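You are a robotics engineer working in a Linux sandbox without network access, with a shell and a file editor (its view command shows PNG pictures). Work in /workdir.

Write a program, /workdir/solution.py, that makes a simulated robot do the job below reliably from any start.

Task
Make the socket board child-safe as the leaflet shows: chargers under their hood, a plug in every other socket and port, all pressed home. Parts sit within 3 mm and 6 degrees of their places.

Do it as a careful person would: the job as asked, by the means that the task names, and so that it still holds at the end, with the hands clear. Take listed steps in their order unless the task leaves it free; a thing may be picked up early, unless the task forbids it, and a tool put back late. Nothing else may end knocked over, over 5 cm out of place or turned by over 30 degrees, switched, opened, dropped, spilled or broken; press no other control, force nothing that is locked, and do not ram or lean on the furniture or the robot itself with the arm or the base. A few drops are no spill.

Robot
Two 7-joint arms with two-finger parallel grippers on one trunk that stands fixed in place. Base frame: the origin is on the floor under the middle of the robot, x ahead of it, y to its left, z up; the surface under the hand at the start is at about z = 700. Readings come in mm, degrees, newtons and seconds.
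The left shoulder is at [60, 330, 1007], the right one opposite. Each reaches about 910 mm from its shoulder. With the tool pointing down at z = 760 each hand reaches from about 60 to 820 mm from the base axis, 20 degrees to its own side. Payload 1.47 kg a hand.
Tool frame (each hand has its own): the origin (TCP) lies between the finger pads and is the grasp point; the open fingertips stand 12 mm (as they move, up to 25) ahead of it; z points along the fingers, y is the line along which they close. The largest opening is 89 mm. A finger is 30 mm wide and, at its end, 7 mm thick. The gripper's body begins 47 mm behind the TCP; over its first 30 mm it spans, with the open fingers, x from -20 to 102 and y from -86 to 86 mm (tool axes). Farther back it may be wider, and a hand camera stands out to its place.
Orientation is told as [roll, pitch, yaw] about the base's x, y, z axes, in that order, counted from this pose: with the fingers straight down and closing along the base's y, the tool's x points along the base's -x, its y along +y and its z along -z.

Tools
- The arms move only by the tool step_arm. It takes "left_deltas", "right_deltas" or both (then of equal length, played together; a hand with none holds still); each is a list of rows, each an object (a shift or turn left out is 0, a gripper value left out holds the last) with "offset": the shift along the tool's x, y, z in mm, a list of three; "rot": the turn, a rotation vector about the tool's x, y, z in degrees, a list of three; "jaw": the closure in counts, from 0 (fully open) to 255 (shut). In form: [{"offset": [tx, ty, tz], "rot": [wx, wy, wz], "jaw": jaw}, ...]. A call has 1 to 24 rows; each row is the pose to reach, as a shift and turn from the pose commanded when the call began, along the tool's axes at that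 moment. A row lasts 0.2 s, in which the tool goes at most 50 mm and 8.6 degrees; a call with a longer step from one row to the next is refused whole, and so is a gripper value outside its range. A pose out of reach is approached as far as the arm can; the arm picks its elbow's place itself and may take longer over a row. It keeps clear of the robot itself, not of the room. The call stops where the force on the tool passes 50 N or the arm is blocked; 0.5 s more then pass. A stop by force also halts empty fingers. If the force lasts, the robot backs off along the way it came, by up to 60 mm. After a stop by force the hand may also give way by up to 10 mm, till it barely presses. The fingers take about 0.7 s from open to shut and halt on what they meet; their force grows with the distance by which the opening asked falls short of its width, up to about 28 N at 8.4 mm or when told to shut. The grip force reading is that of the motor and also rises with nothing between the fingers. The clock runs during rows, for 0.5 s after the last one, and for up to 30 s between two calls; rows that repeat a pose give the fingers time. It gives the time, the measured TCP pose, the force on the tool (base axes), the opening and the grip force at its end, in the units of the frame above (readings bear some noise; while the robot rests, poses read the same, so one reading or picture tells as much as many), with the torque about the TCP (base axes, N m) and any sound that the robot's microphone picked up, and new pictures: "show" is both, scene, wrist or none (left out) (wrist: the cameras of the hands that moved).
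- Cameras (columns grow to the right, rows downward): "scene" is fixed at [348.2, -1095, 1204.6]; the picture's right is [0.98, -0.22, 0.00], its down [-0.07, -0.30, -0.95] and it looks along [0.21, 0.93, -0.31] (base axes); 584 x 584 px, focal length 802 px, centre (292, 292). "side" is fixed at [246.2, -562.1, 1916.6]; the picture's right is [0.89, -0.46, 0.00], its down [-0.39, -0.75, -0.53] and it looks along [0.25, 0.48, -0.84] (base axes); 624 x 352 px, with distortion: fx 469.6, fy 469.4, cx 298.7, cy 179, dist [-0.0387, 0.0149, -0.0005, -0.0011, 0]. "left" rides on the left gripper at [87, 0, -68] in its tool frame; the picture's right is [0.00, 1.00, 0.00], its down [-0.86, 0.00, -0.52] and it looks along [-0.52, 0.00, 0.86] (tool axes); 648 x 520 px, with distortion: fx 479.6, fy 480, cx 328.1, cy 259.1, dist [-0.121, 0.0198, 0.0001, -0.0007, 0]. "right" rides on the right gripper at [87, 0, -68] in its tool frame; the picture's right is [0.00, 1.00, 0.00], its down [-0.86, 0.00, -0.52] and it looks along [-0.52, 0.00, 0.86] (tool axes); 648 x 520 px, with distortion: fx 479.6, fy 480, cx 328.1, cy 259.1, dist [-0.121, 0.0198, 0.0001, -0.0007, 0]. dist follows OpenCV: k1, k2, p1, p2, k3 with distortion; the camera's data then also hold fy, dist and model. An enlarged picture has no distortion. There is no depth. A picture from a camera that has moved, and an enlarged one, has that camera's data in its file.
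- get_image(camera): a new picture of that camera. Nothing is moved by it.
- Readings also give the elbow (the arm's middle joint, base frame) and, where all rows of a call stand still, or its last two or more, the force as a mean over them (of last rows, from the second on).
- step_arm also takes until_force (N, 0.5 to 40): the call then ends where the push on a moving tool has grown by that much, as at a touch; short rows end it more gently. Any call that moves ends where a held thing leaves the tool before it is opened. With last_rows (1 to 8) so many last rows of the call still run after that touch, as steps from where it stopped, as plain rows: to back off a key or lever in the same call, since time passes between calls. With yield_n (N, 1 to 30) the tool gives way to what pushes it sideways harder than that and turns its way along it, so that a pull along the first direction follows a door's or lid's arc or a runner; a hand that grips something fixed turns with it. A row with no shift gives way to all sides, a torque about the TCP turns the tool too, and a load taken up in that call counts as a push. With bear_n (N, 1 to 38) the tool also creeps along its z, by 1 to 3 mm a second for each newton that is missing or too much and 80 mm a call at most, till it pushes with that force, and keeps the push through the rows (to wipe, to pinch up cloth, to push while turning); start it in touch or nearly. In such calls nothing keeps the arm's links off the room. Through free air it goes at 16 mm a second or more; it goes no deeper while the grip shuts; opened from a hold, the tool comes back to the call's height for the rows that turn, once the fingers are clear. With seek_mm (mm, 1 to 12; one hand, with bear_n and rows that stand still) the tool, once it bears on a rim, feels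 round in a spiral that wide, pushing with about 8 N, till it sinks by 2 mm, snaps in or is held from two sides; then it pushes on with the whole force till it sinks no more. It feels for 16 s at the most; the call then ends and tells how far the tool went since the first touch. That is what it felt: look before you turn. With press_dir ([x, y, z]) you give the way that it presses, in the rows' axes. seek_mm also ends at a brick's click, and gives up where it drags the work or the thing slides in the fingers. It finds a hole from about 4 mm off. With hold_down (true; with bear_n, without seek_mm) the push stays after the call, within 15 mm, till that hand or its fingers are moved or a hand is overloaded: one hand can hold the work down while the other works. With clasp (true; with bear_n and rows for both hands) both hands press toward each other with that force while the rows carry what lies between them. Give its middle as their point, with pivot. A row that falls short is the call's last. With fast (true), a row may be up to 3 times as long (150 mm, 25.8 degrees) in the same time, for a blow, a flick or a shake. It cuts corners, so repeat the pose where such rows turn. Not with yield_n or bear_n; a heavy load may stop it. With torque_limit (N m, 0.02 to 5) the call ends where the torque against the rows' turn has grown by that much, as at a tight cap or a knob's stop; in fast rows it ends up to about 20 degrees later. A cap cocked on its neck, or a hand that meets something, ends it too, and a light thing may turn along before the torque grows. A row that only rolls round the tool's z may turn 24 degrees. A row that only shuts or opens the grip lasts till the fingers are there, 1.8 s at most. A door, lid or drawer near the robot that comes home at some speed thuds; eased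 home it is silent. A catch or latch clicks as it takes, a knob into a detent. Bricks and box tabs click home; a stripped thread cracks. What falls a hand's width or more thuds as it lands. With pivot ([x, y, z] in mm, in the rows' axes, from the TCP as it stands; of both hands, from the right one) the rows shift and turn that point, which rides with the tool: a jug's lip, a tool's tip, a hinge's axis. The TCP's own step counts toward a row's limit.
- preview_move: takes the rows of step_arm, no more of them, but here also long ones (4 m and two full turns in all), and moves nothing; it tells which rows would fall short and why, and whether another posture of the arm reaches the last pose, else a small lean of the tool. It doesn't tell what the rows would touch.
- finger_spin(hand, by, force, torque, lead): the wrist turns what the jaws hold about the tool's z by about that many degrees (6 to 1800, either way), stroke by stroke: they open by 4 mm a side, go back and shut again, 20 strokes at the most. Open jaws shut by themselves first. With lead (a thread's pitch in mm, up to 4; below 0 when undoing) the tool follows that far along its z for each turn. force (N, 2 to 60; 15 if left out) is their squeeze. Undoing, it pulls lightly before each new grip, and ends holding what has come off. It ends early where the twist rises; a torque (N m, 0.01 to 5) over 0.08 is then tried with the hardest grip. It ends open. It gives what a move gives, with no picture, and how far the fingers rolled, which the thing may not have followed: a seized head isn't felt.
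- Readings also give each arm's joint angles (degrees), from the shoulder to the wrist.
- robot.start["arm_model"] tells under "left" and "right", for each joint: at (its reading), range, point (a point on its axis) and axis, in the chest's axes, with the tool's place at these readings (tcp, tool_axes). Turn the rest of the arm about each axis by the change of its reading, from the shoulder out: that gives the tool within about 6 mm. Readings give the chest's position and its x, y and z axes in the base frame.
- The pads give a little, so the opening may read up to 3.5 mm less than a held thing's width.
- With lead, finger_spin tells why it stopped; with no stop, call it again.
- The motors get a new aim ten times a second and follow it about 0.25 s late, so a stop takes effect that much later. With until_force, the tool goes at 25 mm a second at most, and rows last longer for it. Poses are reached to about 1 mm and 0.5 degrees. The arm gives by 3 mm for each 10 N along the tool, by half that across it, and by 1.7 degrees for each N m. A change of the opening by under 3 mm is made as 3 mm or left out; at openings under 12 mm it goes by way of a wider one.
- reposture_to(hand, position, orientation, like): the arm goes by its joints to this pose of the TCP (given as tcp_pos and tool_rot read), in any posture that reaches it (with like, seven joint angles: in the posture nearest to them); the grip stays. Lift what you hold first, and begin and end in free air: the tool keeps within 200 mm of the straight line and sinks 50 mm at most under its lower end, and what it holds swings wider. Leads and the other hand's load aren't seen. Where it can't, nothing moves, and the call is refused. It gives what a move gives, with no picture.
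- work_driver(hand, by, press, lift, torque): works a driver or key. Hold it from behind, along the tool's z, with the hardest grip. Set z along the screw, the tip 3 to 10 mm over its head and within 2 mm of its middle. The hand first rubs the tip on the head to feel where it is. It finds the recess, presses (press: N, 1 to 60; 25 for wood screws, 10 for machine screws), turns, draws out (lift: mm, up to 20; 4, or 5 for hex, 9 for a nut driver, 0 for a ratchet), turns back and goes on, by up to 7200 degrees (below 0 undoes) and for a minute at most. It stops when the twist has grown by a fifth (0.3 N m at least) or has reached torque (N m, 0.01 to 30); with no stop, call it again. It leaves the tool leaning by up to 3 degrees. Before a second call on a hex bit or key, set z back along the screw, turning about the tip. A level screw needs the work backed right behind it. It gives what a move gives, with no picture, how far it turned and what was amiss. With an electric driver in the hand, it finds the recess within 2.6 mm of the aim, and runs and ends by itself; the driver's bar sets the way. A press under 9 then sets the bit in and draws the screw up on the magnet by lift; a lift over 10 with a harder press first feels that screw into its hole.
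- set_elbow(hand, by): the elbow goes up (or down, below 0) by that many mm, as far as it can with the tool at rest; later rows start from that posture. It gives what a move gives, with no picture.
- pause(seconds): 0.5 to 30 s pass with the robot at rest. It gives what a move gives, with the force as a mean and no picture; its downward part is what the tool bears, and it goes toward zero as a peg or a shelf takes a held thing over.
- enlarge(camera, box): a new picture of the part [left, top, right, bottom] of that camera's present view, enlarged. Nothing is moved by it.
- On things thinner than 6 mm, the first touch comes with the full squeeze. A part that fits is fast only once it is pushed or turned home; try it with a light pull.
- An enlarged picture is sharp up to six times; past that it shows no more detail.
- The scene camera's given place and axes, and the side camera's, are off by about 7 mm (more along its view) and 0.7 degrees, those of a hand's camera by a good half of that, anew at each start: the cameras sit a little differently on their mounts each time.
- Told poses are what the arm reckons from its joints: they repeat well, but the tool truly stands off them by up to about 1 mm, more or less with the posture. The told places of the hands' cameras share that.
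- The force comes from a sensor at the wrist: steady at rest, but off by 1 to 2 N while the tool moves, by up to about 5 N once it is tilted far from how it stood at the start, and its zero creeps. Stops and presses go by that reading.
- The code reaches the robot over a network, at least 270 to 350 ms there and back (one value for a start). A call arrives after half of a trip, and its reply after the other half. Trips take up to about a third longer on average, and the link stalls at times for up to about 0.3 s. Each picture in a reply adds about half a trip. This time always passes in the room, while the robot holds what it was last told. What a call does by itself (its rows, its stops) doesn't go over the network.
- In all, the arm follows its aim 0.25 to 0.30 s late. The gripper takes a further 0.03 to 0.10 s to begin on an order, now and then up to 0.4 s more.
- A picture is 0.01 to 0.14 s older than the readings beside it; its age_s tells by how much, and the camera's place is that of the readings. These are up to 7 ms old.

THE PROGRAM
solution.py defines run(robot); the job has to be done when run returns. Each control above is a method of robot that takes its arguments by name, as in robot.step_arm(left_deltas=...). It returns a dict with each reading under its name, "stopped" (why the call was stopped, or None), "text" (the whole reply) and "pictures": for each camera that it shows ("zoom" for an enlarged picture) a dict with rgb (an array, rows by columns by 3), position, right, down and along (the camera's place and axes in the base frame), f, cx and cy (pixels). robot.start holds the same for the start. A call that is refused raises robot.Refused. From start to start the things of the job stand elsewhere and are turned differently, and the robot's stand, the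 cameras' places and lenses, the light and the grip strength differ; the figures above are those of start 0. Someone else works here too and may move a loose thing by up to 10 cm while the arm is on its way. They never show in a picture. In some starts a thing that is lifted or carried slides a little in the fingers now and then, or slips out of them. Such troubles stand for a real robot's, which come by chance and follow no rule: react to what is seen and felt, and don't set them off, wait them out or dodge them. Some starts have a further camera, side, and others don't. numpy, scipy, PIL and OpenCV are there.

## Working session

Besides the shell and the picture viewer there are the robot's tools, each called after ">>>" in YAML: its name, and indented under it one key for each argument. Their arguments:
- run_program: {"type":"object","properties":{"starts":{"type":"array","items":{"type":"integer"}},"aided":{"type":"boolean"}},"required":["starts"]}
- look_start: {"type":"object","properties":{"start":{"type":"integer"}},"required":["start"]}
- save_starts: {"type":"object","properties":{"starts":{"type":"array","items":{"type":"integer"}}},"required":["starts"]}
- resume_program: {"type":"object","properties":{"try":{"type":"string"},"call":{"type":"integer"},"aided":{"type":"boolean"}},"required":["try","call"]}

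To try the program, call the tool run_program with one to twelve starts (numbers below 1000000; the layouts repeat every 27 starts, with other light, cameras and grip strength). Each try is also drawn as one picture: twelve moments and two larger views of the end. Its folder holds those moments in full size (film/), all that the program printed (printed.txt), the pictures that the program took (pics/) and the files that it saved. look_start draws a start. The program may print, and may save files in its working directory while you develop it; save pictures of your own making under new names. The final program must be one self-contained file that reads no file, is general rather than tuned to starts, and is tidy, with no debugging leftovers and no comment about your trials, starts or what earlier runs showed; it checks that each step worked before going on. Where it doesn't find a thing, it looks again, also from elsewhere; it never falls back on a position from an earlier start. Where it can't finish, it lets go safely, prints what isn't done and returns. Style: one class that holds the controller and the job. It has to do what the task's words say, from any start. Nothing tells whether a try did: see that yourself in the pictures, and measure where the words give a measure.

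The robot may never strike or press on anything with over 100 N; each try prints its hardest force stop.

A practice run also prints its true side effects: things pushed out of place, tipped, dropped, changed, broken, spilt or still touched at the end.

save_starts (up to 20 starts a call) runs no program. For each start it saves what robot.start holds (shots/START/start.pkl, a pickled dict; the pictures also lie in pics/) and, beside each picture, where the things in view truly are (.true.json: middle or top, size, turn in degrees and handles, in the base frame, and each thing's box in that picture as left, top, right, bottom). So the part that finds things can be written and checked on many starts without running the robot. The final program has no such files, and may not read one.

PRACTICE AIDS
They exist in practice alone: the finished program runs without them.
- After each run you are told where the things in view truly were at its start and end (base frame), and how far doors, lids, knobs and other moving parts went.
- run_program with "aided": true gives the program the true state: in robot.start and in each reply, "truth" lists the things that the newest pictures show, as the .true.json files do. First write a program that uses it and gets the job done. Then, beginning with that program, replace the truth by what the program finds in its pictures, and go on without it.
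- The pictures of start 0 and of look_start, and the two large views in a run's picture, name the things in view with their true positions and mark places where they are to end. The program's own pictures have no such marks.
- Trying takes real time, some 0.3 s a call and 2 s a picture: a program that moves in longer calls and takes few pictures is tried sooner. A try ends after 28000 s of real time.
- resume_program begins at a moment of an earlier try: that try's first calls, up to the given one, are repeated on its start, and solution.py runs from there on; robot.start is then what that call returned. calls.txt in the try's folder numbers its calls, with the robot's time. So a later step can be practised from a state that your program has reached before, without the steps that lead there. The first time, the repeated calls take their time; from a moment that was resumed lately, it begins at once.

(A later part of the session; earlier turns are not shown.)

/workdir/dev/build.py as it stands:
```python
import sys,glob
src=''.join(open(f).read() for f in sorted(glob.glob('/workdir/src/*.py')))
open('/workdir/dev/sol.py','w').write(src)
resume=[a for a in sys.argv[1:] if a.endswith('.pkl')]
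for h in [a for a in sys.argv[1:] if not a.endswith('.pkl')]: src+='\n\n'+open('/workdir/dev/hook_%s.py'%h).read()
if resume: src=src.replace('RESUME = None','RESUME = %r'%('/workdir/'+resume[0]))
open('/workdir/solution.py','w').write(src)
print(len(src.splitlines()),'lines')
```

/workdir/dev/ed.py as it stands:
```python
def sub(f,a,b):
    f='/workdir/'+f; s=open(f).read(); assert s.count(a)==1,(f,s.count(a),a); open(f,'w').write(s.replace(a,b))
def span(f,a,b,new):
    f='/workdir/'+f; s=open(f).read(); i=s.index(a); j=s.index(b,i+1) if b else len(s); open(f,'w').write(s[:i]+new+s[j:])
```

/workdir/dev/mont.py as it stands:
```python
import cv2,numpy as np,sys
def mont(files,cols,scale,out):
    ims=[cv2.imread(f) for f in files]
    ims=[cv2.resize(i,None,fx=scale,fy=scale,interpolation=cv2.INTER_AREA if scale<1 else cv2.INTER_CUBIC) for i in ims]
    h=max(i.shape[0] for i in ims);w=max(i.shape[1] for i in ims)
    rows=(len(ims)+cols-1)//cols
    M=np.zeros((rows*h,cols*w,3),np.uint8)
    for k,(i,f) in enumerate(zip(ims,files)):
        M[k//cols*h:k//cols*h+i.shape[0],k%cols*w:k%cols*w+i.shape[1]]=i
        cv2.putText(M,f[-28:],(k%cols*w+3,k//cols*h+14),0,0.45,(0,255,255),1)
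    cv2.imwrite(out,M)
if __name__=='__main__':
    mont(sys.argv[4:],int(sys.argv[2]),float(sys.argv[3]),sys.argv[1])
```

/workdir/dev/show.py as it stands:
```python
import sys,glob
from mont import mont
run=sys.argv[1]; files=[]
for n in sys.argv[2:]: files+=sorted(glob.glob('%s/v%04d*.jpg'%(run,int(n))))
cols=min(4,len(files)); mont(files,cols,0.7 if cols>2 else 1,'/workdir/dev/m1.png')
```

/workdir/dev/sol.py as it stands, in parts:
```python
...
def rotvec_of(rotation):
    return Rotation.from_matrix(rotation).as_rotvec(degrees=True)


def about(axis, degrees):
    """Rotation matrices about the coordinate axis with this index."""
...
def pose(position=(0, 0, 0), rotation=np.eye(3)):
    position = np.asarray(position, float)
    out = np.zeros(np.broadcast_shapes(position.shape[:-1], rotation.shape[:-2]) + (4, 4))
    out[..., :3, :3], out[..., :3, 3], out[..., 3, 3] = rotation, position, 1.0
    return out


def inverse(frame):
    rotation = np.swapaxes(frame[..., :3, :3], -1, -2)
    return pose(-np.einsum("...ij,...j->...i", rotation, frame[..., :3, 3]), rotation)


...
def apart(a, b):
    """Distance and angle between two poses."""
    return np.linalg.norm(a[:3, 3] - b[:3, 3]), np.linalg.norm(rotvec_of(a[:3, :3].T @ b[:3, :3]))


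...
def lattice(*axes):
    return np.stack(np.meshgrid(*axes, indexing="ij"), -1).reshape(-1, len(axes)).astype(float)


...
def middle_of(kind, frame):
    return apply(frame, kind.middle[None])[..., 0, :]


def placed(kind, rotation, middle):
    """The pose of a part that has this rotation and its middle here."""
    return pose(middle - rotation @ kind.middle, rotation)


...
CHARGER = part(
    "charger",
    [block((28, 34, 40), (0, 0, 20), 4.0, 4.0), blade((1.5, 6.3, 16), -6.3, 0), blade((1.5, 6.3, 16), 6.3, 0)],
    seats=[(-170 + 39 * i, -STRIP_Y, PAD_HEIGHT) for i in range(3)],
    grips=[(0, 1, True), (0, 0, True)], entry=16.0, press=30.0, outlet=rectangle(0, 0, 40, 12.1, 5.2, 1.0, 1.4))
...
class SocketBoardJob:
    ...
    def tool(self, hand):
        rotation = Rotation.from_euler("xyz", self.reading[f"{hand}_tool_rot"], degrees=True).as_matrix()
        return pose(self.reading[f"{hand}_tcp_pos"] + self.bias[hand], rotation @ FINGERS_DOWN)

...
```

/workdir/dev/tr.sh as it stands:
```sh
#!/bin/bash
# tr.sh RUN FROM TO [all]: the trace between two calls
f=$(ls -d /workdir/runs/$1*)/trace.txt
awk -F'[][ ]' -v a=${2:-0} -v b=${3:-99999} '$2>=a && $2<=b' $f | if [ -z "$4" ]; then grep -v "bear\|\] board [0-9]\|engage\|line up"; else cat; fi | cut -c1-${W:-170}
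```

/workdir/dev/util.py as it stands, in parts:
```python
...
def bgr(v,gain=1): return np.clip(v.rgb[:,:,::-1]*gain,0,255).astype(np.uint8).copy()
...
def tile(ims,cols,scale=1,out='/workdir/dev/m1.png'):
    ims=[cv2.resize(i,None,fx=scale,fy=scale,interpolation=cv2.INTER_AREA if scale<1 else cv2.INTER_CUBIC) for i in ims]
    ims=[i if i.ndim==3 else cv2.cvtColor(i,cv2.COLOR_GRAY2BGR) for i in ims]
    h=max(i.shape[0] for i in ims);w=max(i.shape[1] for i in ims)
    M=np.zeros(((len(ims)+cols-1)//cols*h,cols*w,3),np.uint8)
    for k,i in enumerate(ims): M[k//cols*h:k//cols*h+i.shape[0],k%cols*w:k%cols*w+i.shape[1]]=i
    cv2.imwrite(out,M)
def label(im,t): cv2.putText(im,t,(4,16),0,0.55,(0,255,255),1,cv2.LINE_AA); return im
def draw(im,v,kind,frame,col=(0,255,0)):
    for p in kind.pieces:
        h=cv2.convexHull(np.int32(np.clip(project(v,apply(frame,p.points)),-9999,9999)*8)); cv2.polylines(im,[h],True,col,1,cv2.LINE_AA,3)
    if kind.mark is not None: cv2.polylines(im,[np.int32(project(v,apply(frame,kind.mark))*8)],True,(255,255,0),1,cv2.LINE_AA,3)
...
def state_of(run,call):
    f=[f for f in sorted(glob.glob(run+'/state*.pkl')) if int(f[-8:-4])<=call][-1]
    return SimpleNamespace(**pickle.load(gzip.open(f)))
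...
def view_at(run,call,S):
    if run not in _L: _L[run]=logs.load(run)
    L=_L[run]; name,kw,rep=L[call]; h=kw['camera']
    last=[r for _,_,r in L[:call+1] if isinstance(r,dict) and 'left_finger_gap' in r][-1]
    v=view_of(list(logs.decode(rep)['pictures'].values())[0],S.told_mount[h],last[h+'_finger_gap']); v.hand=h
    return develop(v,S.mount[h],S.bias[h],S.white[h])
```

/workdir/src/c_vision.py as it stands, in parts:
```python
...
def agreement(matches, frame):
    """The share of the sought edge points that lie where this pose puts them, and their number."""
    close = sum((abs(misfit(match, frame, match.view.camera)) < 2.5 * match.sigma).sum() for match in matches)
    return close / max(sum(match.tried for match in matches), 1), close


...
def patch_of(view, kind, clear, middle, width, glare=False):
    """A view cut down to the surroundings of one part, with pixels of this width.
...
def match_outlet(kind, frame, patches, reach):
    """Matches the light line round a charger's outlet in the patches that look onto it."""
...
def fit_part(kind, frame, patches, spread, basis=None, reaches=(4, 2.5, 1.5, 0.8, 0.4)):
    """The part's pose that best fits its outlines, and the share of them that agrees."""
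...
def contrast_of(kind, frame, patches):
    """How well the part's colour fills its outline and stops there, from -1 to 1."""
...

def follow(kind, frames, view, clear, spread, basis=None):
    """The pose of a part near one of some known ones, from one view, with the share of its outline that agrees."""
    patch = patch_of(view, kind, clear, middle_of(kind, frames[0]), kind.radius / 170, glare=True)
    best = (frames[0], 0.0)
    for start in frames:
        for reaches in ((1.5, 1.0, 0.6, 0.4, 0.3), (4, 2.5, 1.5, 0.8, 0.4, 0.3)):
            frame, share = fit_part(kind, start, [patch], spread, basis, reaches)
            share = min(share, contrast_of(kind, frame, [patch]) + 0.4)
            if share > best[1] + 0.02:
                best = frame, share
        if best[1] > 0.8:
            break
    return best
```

View /workdir/dev/m1.png

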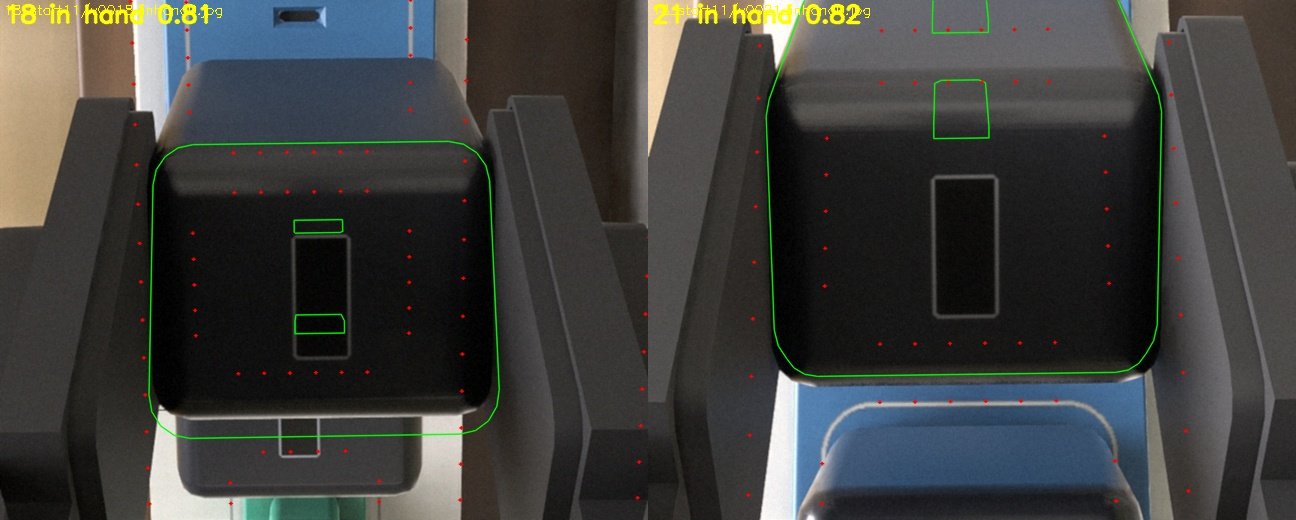

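```bash
cd /workdir/dev; python - <<'E'
from ed import *
span('src/c_vision.py','def follow(kind','\n\n\n' if 0 else None,'''def follow(kind, frames, view, clear, spread, basis=None):
    """The pose of a part near a known one or near some less likely ones, with the share of its edges that agrees."""
    patch = patch_of(view, kind, clear, middle_of(kind, frames[0]), kind.radius / 170, glare=True)
    best, top = (frames[0], 0.0), 0.0
    for start in frames:
        for reaches in ((1.5, 1.0, 0.6, 0.4, 0.3), (4, 2.5, 1.5, 0.8, 0.4, 0.3)):
            frame, share = fit_part(kind, start, [patch], spread, basis, reaches)
            share = min(share, contrast_of(kind, frame, [patch]) + 0.4)
            outlet = [match for match in match_outlet(kind, frame, [patch], 0.5) if match.tried > 12]
            share = (share + agreement(outlet, frame)[0]) / 2 if outlet else share
            score = share - 0.007 * apart(frame, frames[0])[1]
            if score > top + 0.02:
                best, top = (frame, share), score
        if best[1] > 0.8:
            break
    return best


''')
E
python build.py log trace; cat util.py | head -70; grep -n "charger" ../runs/017*/trace.txt ../runs/018*/trace.txt | cut -d: -f3- | cut -c1-150 | grep -v inspect
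```

```text
1948 lines
import sys; sys.path.insert(0,'/workdir/dev')
from sol import *
import sol, pickle, time, logs, glob
np.set_printoptions(precision=2,suppress=True,linewidth=170)
TRUTH=pickle.load(open('/workdir/dev/truth.pkl','rb'))
def true_board(s):
    b=[x for x in TRUTH[s%27] if x['name']=='socket board'][0]
    R=about(2,b['yaw']); return pose(np.array(b['centre'])+R@[-1,-11,17.5],R)
def told_mounts(start):
    out={}
    for h in ('left','right'):
        R=Rotation.from_euler('xyz',start[h+'_tool_rot'],degrees=True).as_matrix()@FINGERS_DOWN
        out[h]=inverse(pose(start[h+'_tcp_pos'],R))@told_frame(start['pictures'][h])
    return out
def views_of(run):
    L=logs.load(run); M=told_mounts(L[0][2]); out=[]; last=L[0][2]
    for k,(name,kw,rep) in enumerate(L):
        if not isinstance(rep,dict): continue
        if 'left_finger_gap' in rep: last=rep
        if name in('get_image','enlarge'):
            h=kw['camera']; p=list(logs.decode(rep)['pictures'].values())[0]
            v=view_of(p,M[h],last[h+'_finger_gap']); v.hand=h; v.zoom=name=='enlarge'; v.call=k
            out.append(develop(v,M[h],np.zeros(3),np.ones(3)))
    return out,M
def bgr(v,gain=1): return np.clip(v.rgb[:,:,::-1]*gain,0,255).astype(np.uint8).copy()
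def dots(im,px,col,r=1):
    for p in px:
        if abs(p).max()<5000: cv2.circle(im,(int(p[0]*8),int(p[1]*8)),int(r*8),col,-1,cv2.LINE_AA,3)
def tile(ims,cols,scale=1,out='/workdir/dev/m1.png'):
    ims=[cv2.resize(i,None,fx=scale,fy=scale,interpolation=cv2.INTER_AREA if scale<1 else cv2.INTER_CUBIC) for i in ims]
    ims=[i if i.ndim==3 else cv2.cvtColor(i,cv2.COLOR_GRAY2BGR) for i in ims]
    h=max(i.shape[0] for i in ims);w=max(i.shape[1] for i in ims)
    M=np.zeros(((len(ims)+cols-1)//cols*h,cols*w,3),np.uint8)
    for k,i in enumerate(ims): M[k//cols*h:k//cols*h+i.shape[0],k%cols*w:k%cols*w+i.shape[1]]=i
    cv2.imwrite(out,M)
def label(im,t): cv2.putText(im,t,(4,16),0,0.55,(0,255,255),1,cv2.LINE_AA); return im
def draw(im,v,kind,frame,col=(0,255,0)):
    for p in kind.pieces:
        h=cv2.convexHull(np.int32(np.clip(project(v,apply(frame,p.points)),-9999,9999)*8)); cv2.polylines(im,[h],True,col,1,cv2.LINE_AA,3)
    if kind.mark is not None: cv2.polylines(im,[np.int32(project(v,apply(frame,kind.mark))*8)],True,(255,255,0),1,cv2.LINE_AA,3)
def cutview(v,P,half,size=200):
    sc=size/(2*half/grain(v,P)); sh=size/2-sc*project(v,P)
    im=cv2.warpAffine(bgr(v),np.c_[np.eye(2)*sc,sh],(size,size),flags=cv2.INTER_CUBIC)
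    return im,SimpleNamespace(f=v.f*sc,centre=v.centre*sc+sh,camera=v.camera)
def describe(kind,f):
    return '%s tilt %.0f yaw %.0f'%(np.round(middle_of(kind,f),1),angle_between(f[:3,2],UP),np.degrees(np.arctan2(f[1,0],f[0,0])))
KIND={k.name:k for k in LEAFLET_ORDER}
def load_sets(run):
    D=pickle.load(open(run+'/sets.pkl','rb')); V,M=views_of(run)
    for v in V: develop(v,D['mount'][v.hand],np.zeros(3),D['white'][v.hand])
    return D,{v.call:v for v in V}
import gzip
def state_of(run,call):
    f=[f for f in sorted(glob.glob(run+'/state*.pkl')) if int(f[-8:-4])<=call][-1]
    return SimpleNamespace(**pickle.load(gzip.open(f)))
_L={}
def view_at(run,call,S):
    if run not in _L: _L[run]=logs.load(run)
    L=_L[run]; name,kw,rep=L[call]; h=kw['camera']
    last=[r for _,_,r in L[:call+1] if isinstance(r,dict) and 'left_finger_gap' in r][-1]
    v=view_of(list(logs.decode(rep)['pictures'].values())[0],S.told_mount[h],last[h+'_finger_gap']); v.hand=h
    return develop(v,S.mount[h],S.bias[h],S.white[h])
[598 982] === deliver charger [534. 405. 755.]
[608 1001] before the grasp charger [536.2, 403.8, 755.7] tilt 0 yaw 91 share 0.63
[612 1009] in hand charger [534.7, 402.9, 794.4] tilt 3 yaw 91 share 0.70 moved [0.9, -0.2, 0.7] [-0.1, -2.6, 0.1]
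[616 1014] in hand charger [721.3, -9.3, 825.2] tilt 3 yaw -173 share 0.85 moved [-1.7, -0.6, -0.1] [-0.2, 2.9, -0.0]
[619 1017] in hand charger [720.4, -10.3, 806.8] tilt 1 yaw -173 share 0.84 moved [-0.0, -0.1, 0.1] [0.1, -0.0, 0.0]
[632 1037] seated charger [721.8, -8.7, 784.7] tilt 0 yaw -172 share 0.68 [0.02, -0.13, -1.13]
[632 1037] === deliver charger [598. 405. 756.]
[642 1053] before the grasp charger [600.2, 404.6, 755.0] tilt 1 yaw 90 share 0.56
[646 1060] in hand charger [600.5, 408.5, 799.5] tilt 13 yaw 90 share 0.61 moved [3.4, -0.0, -3.3] [0.0, 13.4, 0.0]
[646 1060] SETBACK no free seat can be reached with the charger held so
[652 1071] === deliver charger [663. 405. 756.]
[661 1085] before the grasp charger [664.0, 404.6, 755.3] tilt 1 yaw 90 share 0.58
[665 1091] in hand charger [664.1, 410.5, 802.1] tilt 7 yaw 90 share 0.65 moved [6.8, -0.0, -4.8] [0.1, 8.2, 0.0]
[665 1091] SETBACK no free seat can be reached with the charger held so
[0 1038] === deliver charger [598. 405. 756.]
[10 1054] before the grasp charger [600.1, 404.8, 755.4] tilt 0 yaw 90 share 0.98
[14 1061] in hand charger [599.4, 404.9, 795.1] tilt 1 yaw 91 share 1.00 moved [0.2, -0.7, 0.6] [0.2, 0.7, -0.4]
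[18 1066] in hand charger [751.3, -7.4, 826.5] tilt 23 yaw 8 share 0.81 moved [-2.5, -0.0, -1.4] [0.1, -23.3, -0.1]
[21 1070] in hand charger [767.8, -2.5, 807.7] tilt 24 yaw 7 share 0.82 moved [1.4, -0.1, 2.0] [-0.0, 24.4, 0.0]
[24 1074] in hand charger [761.2, -6.0, 809.0] tilt 1 yaw 7 share 0.80 moved [1.3, -0.0, -1.4] [-0.0, -1.2, 0.1]
[27 1077] in hand charger [761.3, -3.7, 808.7] tilt 1 yaw 7 share 0.83 moved [0.5, -0.1, -0.5] [0.1, -0.2, -0.0]
[41 1099] seated charger [760.7, -3.2, 784.1] tilt 1 yaw 7 share 0.76 [-0.08, 0.2, -2.61]
[41 1099] === deliver charger [663. 405. 756.]
[50 1113] before the grasp charger [663.8, 404.1, 754.7] tilt 1 yaw 90 share 0.94
[54 1120] in hand charger [663.3, 404.1, 795.8] tilt 1 yaw 91 share 1.00 moved [0.6, -0.8, -0.0] [-0.1, 1.4, -0.1]
[58 1125] in hand charger [798.7, 0.0, 825.7] tilt 1 yaw 8 share 0.80 moved [-0.8, -0.1, 1.1] [-0.1, 0.1, -0.1]
[61 1128] in hand charger [799.2, 0.7, 805.4] tilt 2 yaw 8 share 0.88 moved [-0.2, 0.0, 1.7] [0.0, -2.0, -0.0]
[64 1131] in hand charger [798.6, 0.4, 806.0] tilt 1 yaw 7 share 0.88 moved [-0.6, 0.0, 0.7] [0.0, 0.1, -0.1]
[67 1133] in hand charger [799.1, 0.2, 808.1] tilt 1 yaw 8 share 0.88 moved [-0.2, 0.0, 0.2] [-0.0, 0.1, -0.0]
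[80 1155] seated charger [799.3, 1.5, 785.6] tilt 1 yaw 8 share 0.97 [-0.42, 0.16, -1.52]
```

```bash
cd /workdir/dev; cat > t14.py <<'E'
from util import *
run='../runs/018_start11'; S=state_of('../runs/017_start11',632)
k=CHARGER
v14=view_at(run,14,S); f=placed(k,about(2,91),np.array([599.4,404.9,795.1])); f,s=follow(k,[f],v14,v14.clear,[3,3,3,3,3,3]); held=inverse(v14.tool)@f
print(s)
ims=[]
for c in (18,21,24,27):
    v=view_at(run,c,S); contact=np.array([0,0,0.]); basis=v.tool@pose(contact)
    guesses=[basis @ pose([x, 0, z], about(1, pitch)) @ pose(-contact) @ held for pitch, x, z in lattice([0, -12, 12, -24, 24], [0, -5, 5], [0, 5])]
    t=time.time(); f,s=follow(k,guesses,v,v.clear,[3, 0.4, 3, 0.6, 5, 0.6],basis)
    d=inverse(v.tool)@f@inverse(held); print(c,'%.2f'%s,d[:3,3],rotvec_of(d[:3,:3]),'%.1fs'%(time.time()-t))
    im=bgr(v); draw(im,v,k,f); ims.append(label(im,'%d %.2f'%(c,s)))
tile(ims,4,0.55)
E
python t14.py
```

```text
0.9138001638001638
18 0.83 [ 0.86 -0.02 -0.34] [ 0.09 -0.91  0.19] 0.1s
21 0.84 [-2.54  0.04  2.16] [0.05 1.66 0.03] 0.2s
24 0.85 [-0.59 -0.    0.64] [0.01 0.22 0.16] 0.1s
27 0.82 [-0.13 -0.    0.4 ] [ 0.12 -0.12  0.16] 0.0s
```

>>> run_program:
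  starts: [0,3,7]

```text
start 0: the program ran to its end; ended at 942 s after 586 calls; force stops 0; side effects: none; picture: runs/019_start0/film.png
truly, at the start (base frame, mm): socket board middle [619.0, 78.0, 739.0], turned -22.0 degrees; wall charger middle [536.0, 405.0, 747.0], turned -90.0 degrees; wall charger middle [600.0, 405.0, 747.0], turned -90.0 degrees; wall charger middle [664.0, 405.0, 747.0], turned -90.0 degrees; three-pin safety plug middle [533.0, 308.0, 735.0], turned -90.0 degrees; three-pin safety plug middle [736.0, 525.0, 717.0], turned 144.0 degrees; three-pin safety plug middle [647.0, 308.0, 735.0], turned -90.0 degrees; three-pin safety plug middle [774.0, 372.0, 732.0], turned -93.0 degrees; three-pin safety plug middle [761.0, 308.0, 735.0], turned -90.0 degrees; three-pin safety plug middle [917.0, 287.0, 732.0], turned -160.0 degrees; two-pin safety plug middle [550.0, -245.0, 735.0], turned -90.0 degrees; two-pin safety plug middle [605.0, -245.0, 735.0], turned -90.0 degrees; two-pin safety plug middle [660.0, -245.0, 735.0], turned -90.0 degrees; port plug middle [541.0, -320.0, 738.0], turned -90.0 degrees; port plug middle [587.0, -320.0, 738.0], turned -90.0 degrees; port plug middle [633.0, -320.0, 738.0], turned -90.0 degrees
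truly, at the end (base frame, mm): socket board middle [617.0, 79.0, 739.0], turned -22.0 degrees; wall charger middle [536.0, 405.0, 747.0], turned -90.0 degrees; wall charger middle [600.0, 405.0, 747.0], turned -90.0 degrees; wall charger middle [664.0, 405.0, 747.0], turned -90.0 degrees; three-pin safety plug middle [688.0, 85.0, 756.0], turned -22.0 degrees; three-pin safety plug middle [533.0, 147.0, 755.0], turned -22.0 degrees; three-pin safety plug middle [636.0, 105.0, 756.0], turned -22.0 degrees; three-pin safety plug middle [481.0, 168.0, 755.0], turned -22.0 degrees; three-pin safety plug middle [585.0, 126.0, 756.0], turned -22.0 degrees; three-pin safety plug middle [740.0, 64.0, 757.0], turned -22.0 degrees; two-pin safety plug middle [637.0, 10.0, 757.0], turned 158.0 degrees; two-pin safety plug middle [598.0, 26.0, 756.0], turned 158.0 degrees; two-pin safety plug middle [559.0, 42.0, 756.0], turned -22.0 degrees; port plug middle [706.0, -17.0, 760.0], turned -22.0 degrees; port plug middle [639.0, -66.0, 721.0], turned -98.0 degrees; port plug middle [678.0, -6.0, 759.0], turned 158.0 degrees
Setback: the move was stopped: stopped in row 14 (right hand): the held thing left the tool; the commanded pose is now the measured one.
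Setback: there is no way to take the port plug.
Setback: there is no way to take the port plug.
Setback: there is no way to take the port plug.
aborted
time 941.8 calls 587

start 3: the program ran to its end; ended at 1310 s after 798 calls; force stops 0; side effects: sb hood is still touched; picture: runs/019_start3/film.png
truly, at the start (base frame, mm): socket board middle [660.0, -2.0, 739.0], turned -170.0 degrees; wall charger middle [586.0, 405.0, 747.0], turned -90.0 degrees; wall charger middle [650.0, 405.0, 747.0], turned -90.0 degrees; wall charger middle [714.0, 405.0, 747.0], turned -90.0 degrees; three-pin safety plug middle [706.0, 222.0, 732.0], turned 142.0 degrees; three-pin safety plug middle [864.0, 255.0, 732.0], turned -60.0 degrees; three-pin safety plug middle [745.0, 497.0, 717.0], turned 153.0 degrees; three-pin safety plug middle [840.0, 420.0, 732.0], turned -72.0 degrees; three-pin safety plug middle [621.0, 505.0, 717.0], turned -56.0 degrees; three-pin safety plug middle [886.0, 181.0, 732.0], turned 82.0 degrees; two-pin safety plug middle [600.0, -245.0, 735.0], turned -90.0 degrees; two-pin safety plug middle [655.0, -245.0, 735.0], turned -90.0 degrees; two-pin safety plug middle [710.0, -245.0, 735.0], turned -90.0 degrees; port plug middle [591.0, -320.0, 738.0], turned -90.0 degrees; port plug middle [637.0, -320.0, 738.0], turned -90.0 degrees; port plug middle [683.0, -320.0, 738.0], turned -90.0 degrees
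truly, at the end (base frame, mm): socket board middle [662.0, -5.0, 739.0], turned -170.0 degrees; wall charger middle [742.0, 67.0, 777.0], turned 10.0 degrees; wall charger middle [781.0, 74.0, 777.0], turned -169.0 degrees; wall charger middle [819.0, 81.0, 777.0], turned -170.0 degrees; three-pin safety plug middle [550.0, -58.0, 755.0], turned -170.0 degrees; three-pin safety plug middle [770.0, -17.0, 757.0], turned -170.0 degrees; three-pin safety plug middle [660.0, -38.0, 756.0], turned -170.0 degrees; three-pin safety plug middle [715.0, -27.0, 756.0], turned -170.0 degrees; three-pin safety plug middle [605.0, -48.0, 756.0], turned -170.0 degrees; three-pin safety plug middle [825.0, -7.0, 757.0], turned -170.0 degrees; two-pin safety plug middle [609.0, 43.0, 756.0], turned 11.0 degrees; two-pin safety plug middle [650.0, 50.0, 756.0], turned -170.0 degrees; two-pin safety plug middle [691.0, 57.0, 757.0], turned -170.0 degrees; port plug middle [506.0, 23.0, 758.0], turned 10.0 degrees; port plug middle [565.0, 34.0, 758.0], turned -170.0 degrees; port plug middle [536.0, 29.0, 758.0], turned 10.0 degrees
Setback: the board is not where it was.
Setback: the hood is not seated.
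Setback: the board is not to be seen.
Setback: the board is not to be seen.
aborted
time 1308.9 calls 799

start 7: the program ran to its end; ended at 125 s after 75 calls; force stops 0; side effects: none; picture: runs/019_start7/film.png
truly, at the start (base frame, mm): socket board middle [518.0, 66.0, 738.0], turned 156.0 degrees; wall charger middle [536.0, 455.0, 747.0], turned -90.0 degrees; wall charger middle [600.0, 455.0, 747.0], turned -90.0 degrees; wall charger middle [664.0, 455.0, 747.0], turned -90.0 degrees; three-pin safety plug middle [728.0, 435.0, 732.0], turned 34.0 degrees; three-pin safety plug middle [743.0, 513.0, 732.0], turned 5.0 degrees; three-pin safety plug middle [813.0, 228.0, 732.0], turned -140.0 degrees; three-pin safety plug middle [523.0, 310.0, 732.0], turned 30.0 degrees; three-pin safety plug middle [852.0, 399.0, 733.0], turned 90.0 degrees; three-pin safety plug middle [912.0, 388.0, 732.0], turned 68.0 degrees; two-pin safety plug middle [550.0, -195.0, 735.0], turned -90.0 degrees; two-pin safety plug middle [605.0, -195.0, 735.0], turned -90.0 degrees; two-pin safety plug middle [660.0, -195.0, 735.0], turned -90.0 degrees; port plug middle [541.0, -270.0, 738.0], turned -90.0 degrees; port plug middle [587.0, -270.0, 738.0], turned -90.0 degrees; port plug middle [633.0, -270.0, 738.0], turned -90.0 degrees
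truly, at the end (base frame, mm): socket board middle [518.0, 66.0, 738.0], turned 156.0 degrees; wall charger middle [536.0, 455.0, 747.0], turned -90.0 degrees; wall charger middle [600.0, 455.0, 747.0], turned -90.0 degrees; wall charger middle [664.0, 455.0, 747.0], turned -90.0 degrees; three-pin safety plug middle [728.0, 435.0, 732.0], turned 34.0 degrees; three-pin safety plug middle [743.0, 513.0, 732.0], turned 5.0 degrees; three-pin safety plug middle [813.0, 228.0, 732.0], turned -140.0 degrees; three-pin safety plug middle [523.0, 310.0, 732.0], turned 30.0 degrees; three-pin safety plug middle [852.0, 399.0, 733.0], turned 90.0 degrees; three-pin safety plug middle [912.0, 388.0, 732.0], turned 68.0 degrees; two-pin safety plug middle [550.0, -195.0, 735.0], turned -90.0 degrees; two-pin safety plug middle [605.0, -195.0, 735.0], turned -90.0 degrees; two-pin safety plug middle [660.0, -195.0, 735.0], turned -90.0 degrees; port plug middle [541.0, -270.0, 738.0], turned -90.0 degrees; port plug middle [587.0, -270.0, 738.0], turned -90.0 degrees; port plug middle [633.0, -270.0, 738.0], turned -90.0 degrees
Stopped: the camera could not be calibrated.
Not done: 6 x three-pin plug, 3 x two-pin plug, 4 x port plug, 3 x charger, 1 x hood.
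time 124.5 calls 76
```

```bash
cd /workdir/dev; python sm.py 019
```

```text
# 019_start0
L63431 
49 three i.82/t2 L:w12,p0>4 snap S0.4/.99 
83 three i.82/t3 L:w12,p0>3 snap S-0.6/.88 
115 three i.94/t179 L:w36,p157>N i.89/t113 R:w36,p90>N i.94/t59 R:w12,p8>1 snap S0.3/.00 
192 three i.89/t2 L:w12,p0>2 bl snap S0.5/.98 
226 three i.99/t1 L:w24,p8>0 bl snap S0.8/.00 
256 three i.97/t1 L:w12,p53>N NOROUTE@264 i.98/t1 L:w12,p8>5 bl bl snap S0.8/.00 
318 two-p i.86/t1 R:w12,p0>2 snap S0.5/.00 
354 two-p i.82/t1 R:w12,p0>1 h.97(1,3|2)@375 snap S0.5/.00 
390 two-p i.83/t1 R:w12,p0>0 seek snap S1.0/.00 
426 port i.78/t3 R:w13,p8>1 snap S-1.1/.98 
457 port i.83/t4 R:w18,p8>0 h.00(1,-2|-6)@470 STOP@474(t hand): the held thing left the tool; the) !!@474 the move was stopped: stopped in row 14 (right hand): the held thing left the tool; the commanded pose is now the measured one!! 
476 port i.78/t3 R:w18,p8>0 h.99(0,-1|-4)@489 bl snap S-1.2/.00 
509 port i.82/t6 R:w18,p15>2 h.94(-2,2|4)@524 bl snap S-1.6/.00 L00131 
561 port i.96/t90 NOPLAN !!@568 there is no way to take the port plug!! 
568 port i.99/t89 NOPLAN !!@577 there is no way to take the port plug!! 
577 port i.96/t89 NOPLAN !!@586 there is no way to take the port plug!!
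# 019_start3
L63431 
52 three i.93/t2 L:w12,p0>4 seek snap S1.0/.00 
85 three i.94/t1 L:w12,p0>5 seek snap S1.1/.00 
117 three i.88/t1 L:w12,p8>3 h.93(2,-1|-10)@130 h.99(0,-1|4)@134 bl bl snap S-2.0/.53 
174 three i.98/t0 L:w24,p23>2 bl seek snap S0.7/.00 
209 three i.73/t1 L:w24,p38>1 bl snap S0.8/.00 
241 three i.90/t1 L:w36,p38>N i.99/t1 R:w12,p38>0 bl snap S0.5/.00 
299 two-p i.93/t1 R:w12,p0>2 snap S0.6/.00 
330 two-p i.93/t1 R:w12,p8>1 snap S1.0/.00 
363 two-p i.90/t2 R:w12,p15>0 seek snap S1.2/.00 
398 port i.81/t4 R:w13,p0>2 h.56(-0,0|-0)@411 snap S-0.8/.00 
427 port i.84/t1 R:w13,p0>0 bl bl snap S-1.0/.95 
460 port i.77/t1 R:w18,p0>1 bl snap S-0.8/.00 
489 port i.83/t6 R:w18,p0>3 h.00(-1,0|4)@502 bl !!@508 the board is not where it was!! 
514 port i.77/t2 R:w18,p0>3 bl snap S-1.2/.00 
550 charg i.80/t0 L:w34,p15>2 h.46(-4,3|4)@564 snap S-1.6/.96 
587 charg i.87/t1 L:w34,p23>1 bl snap S-0.7/.83 
620 charg i.84/t1 L:w34,p30>0 bl snap S0.3/.56 
654 hood i.90/t90 R:w44,p60>N i.84/t0 L:w14,p23>0 seek snap S2.5/.88 bl bl bl !!@725 the hood is not seated!! 
725 hood i.85/t1 L:w14,p23>0 HEARD pop@742 bl bl bl bl bl !!@758 the board is not to be seen!! 
764 hood i.74/t4 L:w14,p23>0 bl bl bl bl bl !!@798 the board is not to be seen!!
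# 019_start7
bl bl
```

View /workdir/runs/019_start0/film.png

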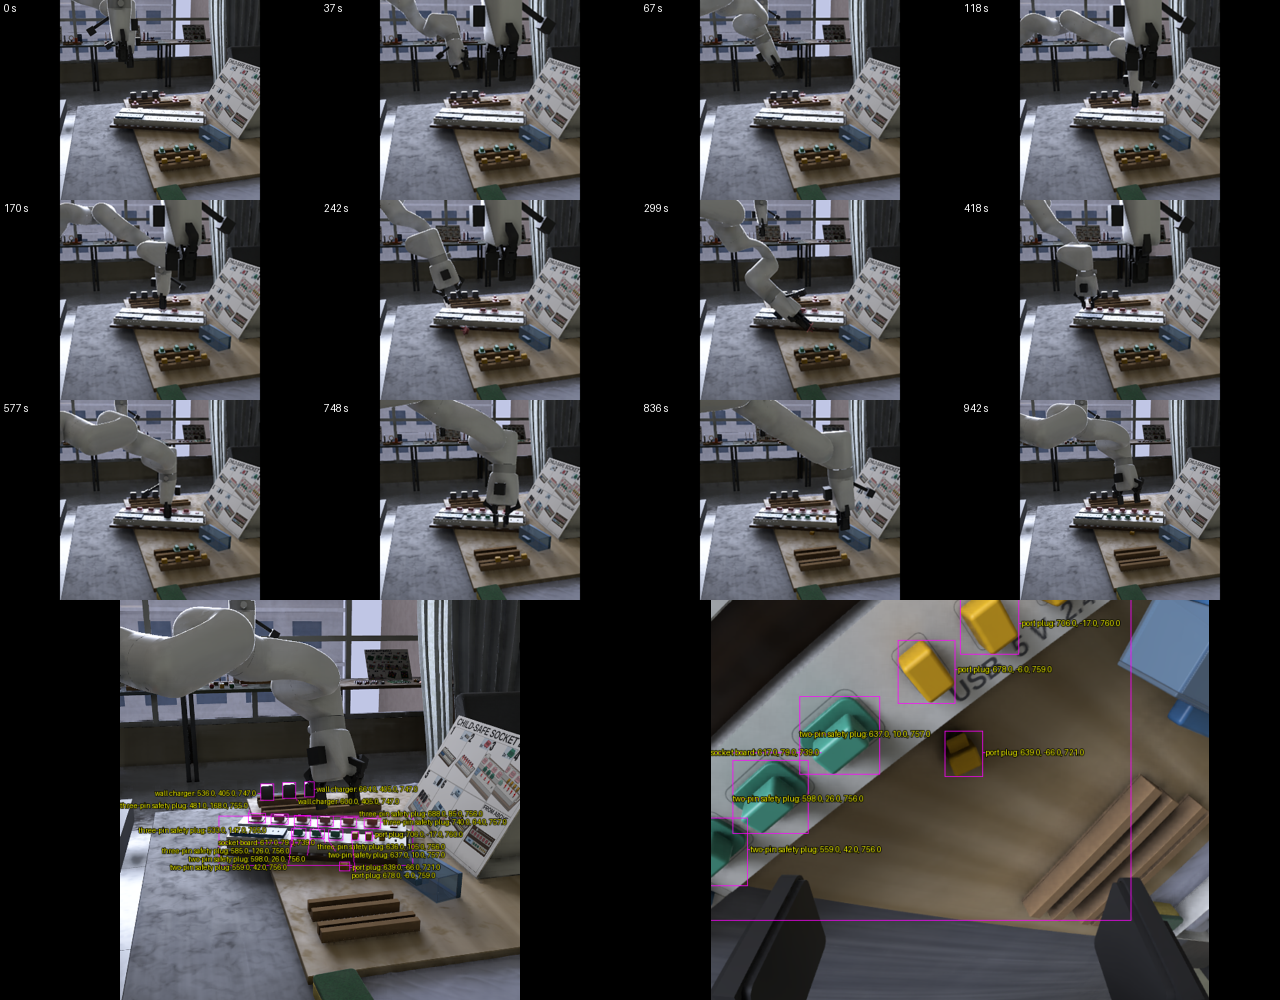

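```bash
cd /workdir/dev; ./tr.sh 019_start0 455 600; ./tr.sh 019_start7 0 100 all; cat t10.py; python show.py ../runs/019_start0 470 568
```

```text
[457 743] seated port plug [706.4, -17.3, 762.3] tilt 1 yaw 158 share 0.98 [-0.08, 0.42, -1.11]
[457 743] === deliver port plug [ 588. -321.  742.]
[463 752] inspect port plug [587.9, -320.3, 741.3] tilt 4 yaw 90 share 0.83
[463 752] plan right w 18.0 skew 0 seat 0 cost 2.2 pitch 8 end [678.7, -5.7, 757.1] tilt 0 tooltilt 8
[466 758] before the grasp port plug [587.6, -319.9, 740.8] tilt 3 yaw 90 share 0.78
[470 764] in hand port plug [588.4, -321.9, 782.7] tilt 2 yaw 90 share 1.00 moved [1.4, 0.1, -1.7] [0.1, -5.6, -0.2]
[474 773] STOP stopped in row 14 (right hand): the held thing left the tool; the commanded pose is now the measured one [0.3 0.5 0.1]
[474 773] SETBACK the move was stopped: stopped in row 14 (right hand): the held thing left the tool; the commanded pose is now the measured one
[476 776] === deliver port plug [ 634. -321.  744.]
[482 783] inspect port plug [634.0, -319.9, 741.7] tilt 3 yaw 91 share 0.78
[482 783] plan right w 18.0 skew 0 seat 0 cost 2.2 pitch 8 end [678.7, -5.7, 757.1] tilt 0 tooltilt 8
[485 789] before the grasp port plug [633.6, -319.7, 741.1] tilt 2 yaw 91 share 0.79
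[489 796] in hand port plug [634.4, -320.8, 781.7] tilt 1 yaw 91 share 0.99 moved [0.2, -0.0, -1.0] [0.4, -3.8, -0.3]
[495 806] in hand port plug [678.7, -6.3, 795.5] tilt 2 yaw -21 share 0.96 moved [-1.1, 0.0, 1.6] [0.2, -1.4, -0.1]
[498 808] in hand port plug [678.6, -5.1, 777.9] tilt 1 yaw -22 share 0.98 moved [-0.5, 0.1, -0.0] [0.1, 1.4, -0.1]
[498 808] board lost
[509 825] seated port plug [678.7, -5.8, 762.0] tilt 1 yaw -22 share 1.00 [0.93, -0.03, -1.22]
[509 825] === deliver port plug [ 680. -321.  745.]
[517 840] inspect port plug [680.4, -319.8, 740.8] tilt 6 yaw 90 share 0.82
[517 840] plan right w 18.0 skew 0 seat 2 cost 2.9 pitch 15 end [733.6, -27.8, 757.6] tilt 0 tooltilt 15
[520 844] before the grasp port plug [679.5, -320.1, 740.8] tilt 6 yaw 90 share 0.98
[524 850] in hand port plug [679.8, -319.3, 779.1] tilt 2 yaw 91 share 0.94 moved [-1.8, 0.1, 1.6] [-0.2, 4.0, 0.1]
[528 854] in hand port plug [734.8, -28.1, 797.2] tilt 1 yaw 158 share 1.00 moved [0.1, 0.0, -0.5] [0.0, 0.4, -0.0]
[531 857] in hand port plug [735.5, -28.5, 779.0] tilt 2 yaw 158 share 1.00 moved [-0.1, -0.0, -0.1] [-0.0, 1.0, 0.0]
[531 857] board lost
[542 874] seated port plug [733.7, -28.4, 762.3] tilt 1 yaw 158 share 1.00 [0.65, 0.13, -1.56]
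[552 890] straighten right [ 15.  13.  19.  81. -25.  61.  40.]
[561 898] listed [('port ', [638, -68, 723]), ('hood', [776, -185, 741]), ('charg', [664, 404, 753]), ('charg', [599, 404, 755]), ('charg', [538, 406, 759])]
[561 898] === deliver port plug [638. -68. 723.]
[562 910] straighten left [ 18.  13.  15.  80. -23.  60.  39.]
[568 918] inspect port plug [638.0, -68.4, 721.9] tilt 90 yaw 22 share 0.96
[568 918] plan None
[568 918] SETBACK there is no way to take the port plug
[568 918] === deliver port plug [638. -68. 722.]
[577 930] inspect port plug [637.7, -68.3, 721.8] tilt 89 yaw 33 share 0.99
[577 930] plan None
[577 930] SETBACK there is no way to take the port plug
[577 930] === deliver port plug [638. -68. 722.]
[586 942] inspect port plug [637.9, -68.3, 722.2] tilt 89 yaw 63 share 0.96
[586 942] plan None
[586 942] SETBACK there is no way to take the port plug
[2 8] straighten left [  59.  -36.  -33.  125.  -19.   86. -148.]
[4 16] straighten right [  37.   -7.   -8.  113.   -1.   74. -150.]
[13 24] board 1.00 442 [1.15, -0.12, -0.36] [-0.44, 0.43, 0.48]
[16 28] board 0.98 366 [-0.48, 0.78, -0.76] [0.01, -0.04, -0.08]
[19 32] board 0.94 376 [-3.59, -0.07, 0.96] [0.08, 0.07, 0.01]
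[24 40] board 0.99 388 [4.54, 6.05, -0.11] [0.13, -0.03, 0.04]
[27 44] board 0.96 401 [-0.44, -2.39, -3.64] [0.01, -0.06, 0.03]
[30 53] straighten left [134.  15. -76. 126. -33.  58. 175.]
[39 61] board 1.00 328 [0.52, -0.2, -0.39] [-0.61, 0.25, 0.85]
[42 65] board 0.96 392 [-3.1, -0.2, 4.79] [-0.25, -0.04, -0.38]
[47 73] board lost
[52 82] board 1.00 366 [0.78, -0.82, -0.5] [-0.56, 0.19, 0.84]
[55 86] board 0.97 445 [-1.78, 9.76, -0.23] [0.26, -0.35, -0.25]
[58 97] straighten right [-99. -36. 138.  78.  12.  69. -21.]
[61 102] board 0.97 447 [-8.31, 5.26, -0.15] [0.53, 0.3, -0.23]
[66 111] board lost
[69 116] board 1.00 366 [0.95, -0.47, -0.8] [-0.51, 0.21, 0.85]
[72 121] board 1.00 421 [-1.0, 4.47, 2.42] [-0.11, -0.3, -0.29]
[75 124] board 0.98 436 [-4.46, 8.6, -2.41] [0.61, 0.02, -0.14]
from util import *
W=pickle.load(open('dev/world11.pkl','rb'))
job=SocketBoardJob.__new__(SocketBoardJob)
job.__dict__.update(W); job.seated={k.name:{} for k in LEAFLET_ORDER}
job.loose=[SimpleNamespace(kind=KIND[n],frame=f) for n,f in W['loose']]
D,V=load_sets('runs/012_start11')
for name,frame,calls in D['sets']:
    kind=KIND[name]; vs=[V[c] for c in calls]
    item=min(job.loose,key=lambda i:np.linalg.norm(middle_of(i.kind,i.frame)-middle_of(kind,frame)))
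    item.frame,a=locate(kind,vs[:2],[v.clear for v in vs[:2]],middle_of(kind,frame),10)
    t=time.time()
    c=plan(job.arms,kind,item.frame,job.free_seats(kind),margins_of(prop_up(job.heights(item),kind,item.frame)),job.mat,job.level,[])
    print(name,describe(kind,item.frame),'%.2f'%a,'%.1fs'%(time.time()-t),None if c is None else (c.hand,c.width,c.skew,c.seat,round(float(c.cost),1),'pitch %.0f'%angle_between(c.grasp[:3,2],-UP),'picktilt %.0f'%angle_between((item.frame@c.grasp)[:3,2],-UP),describe(kind,c.end),c.grasp[:3,3]))
```

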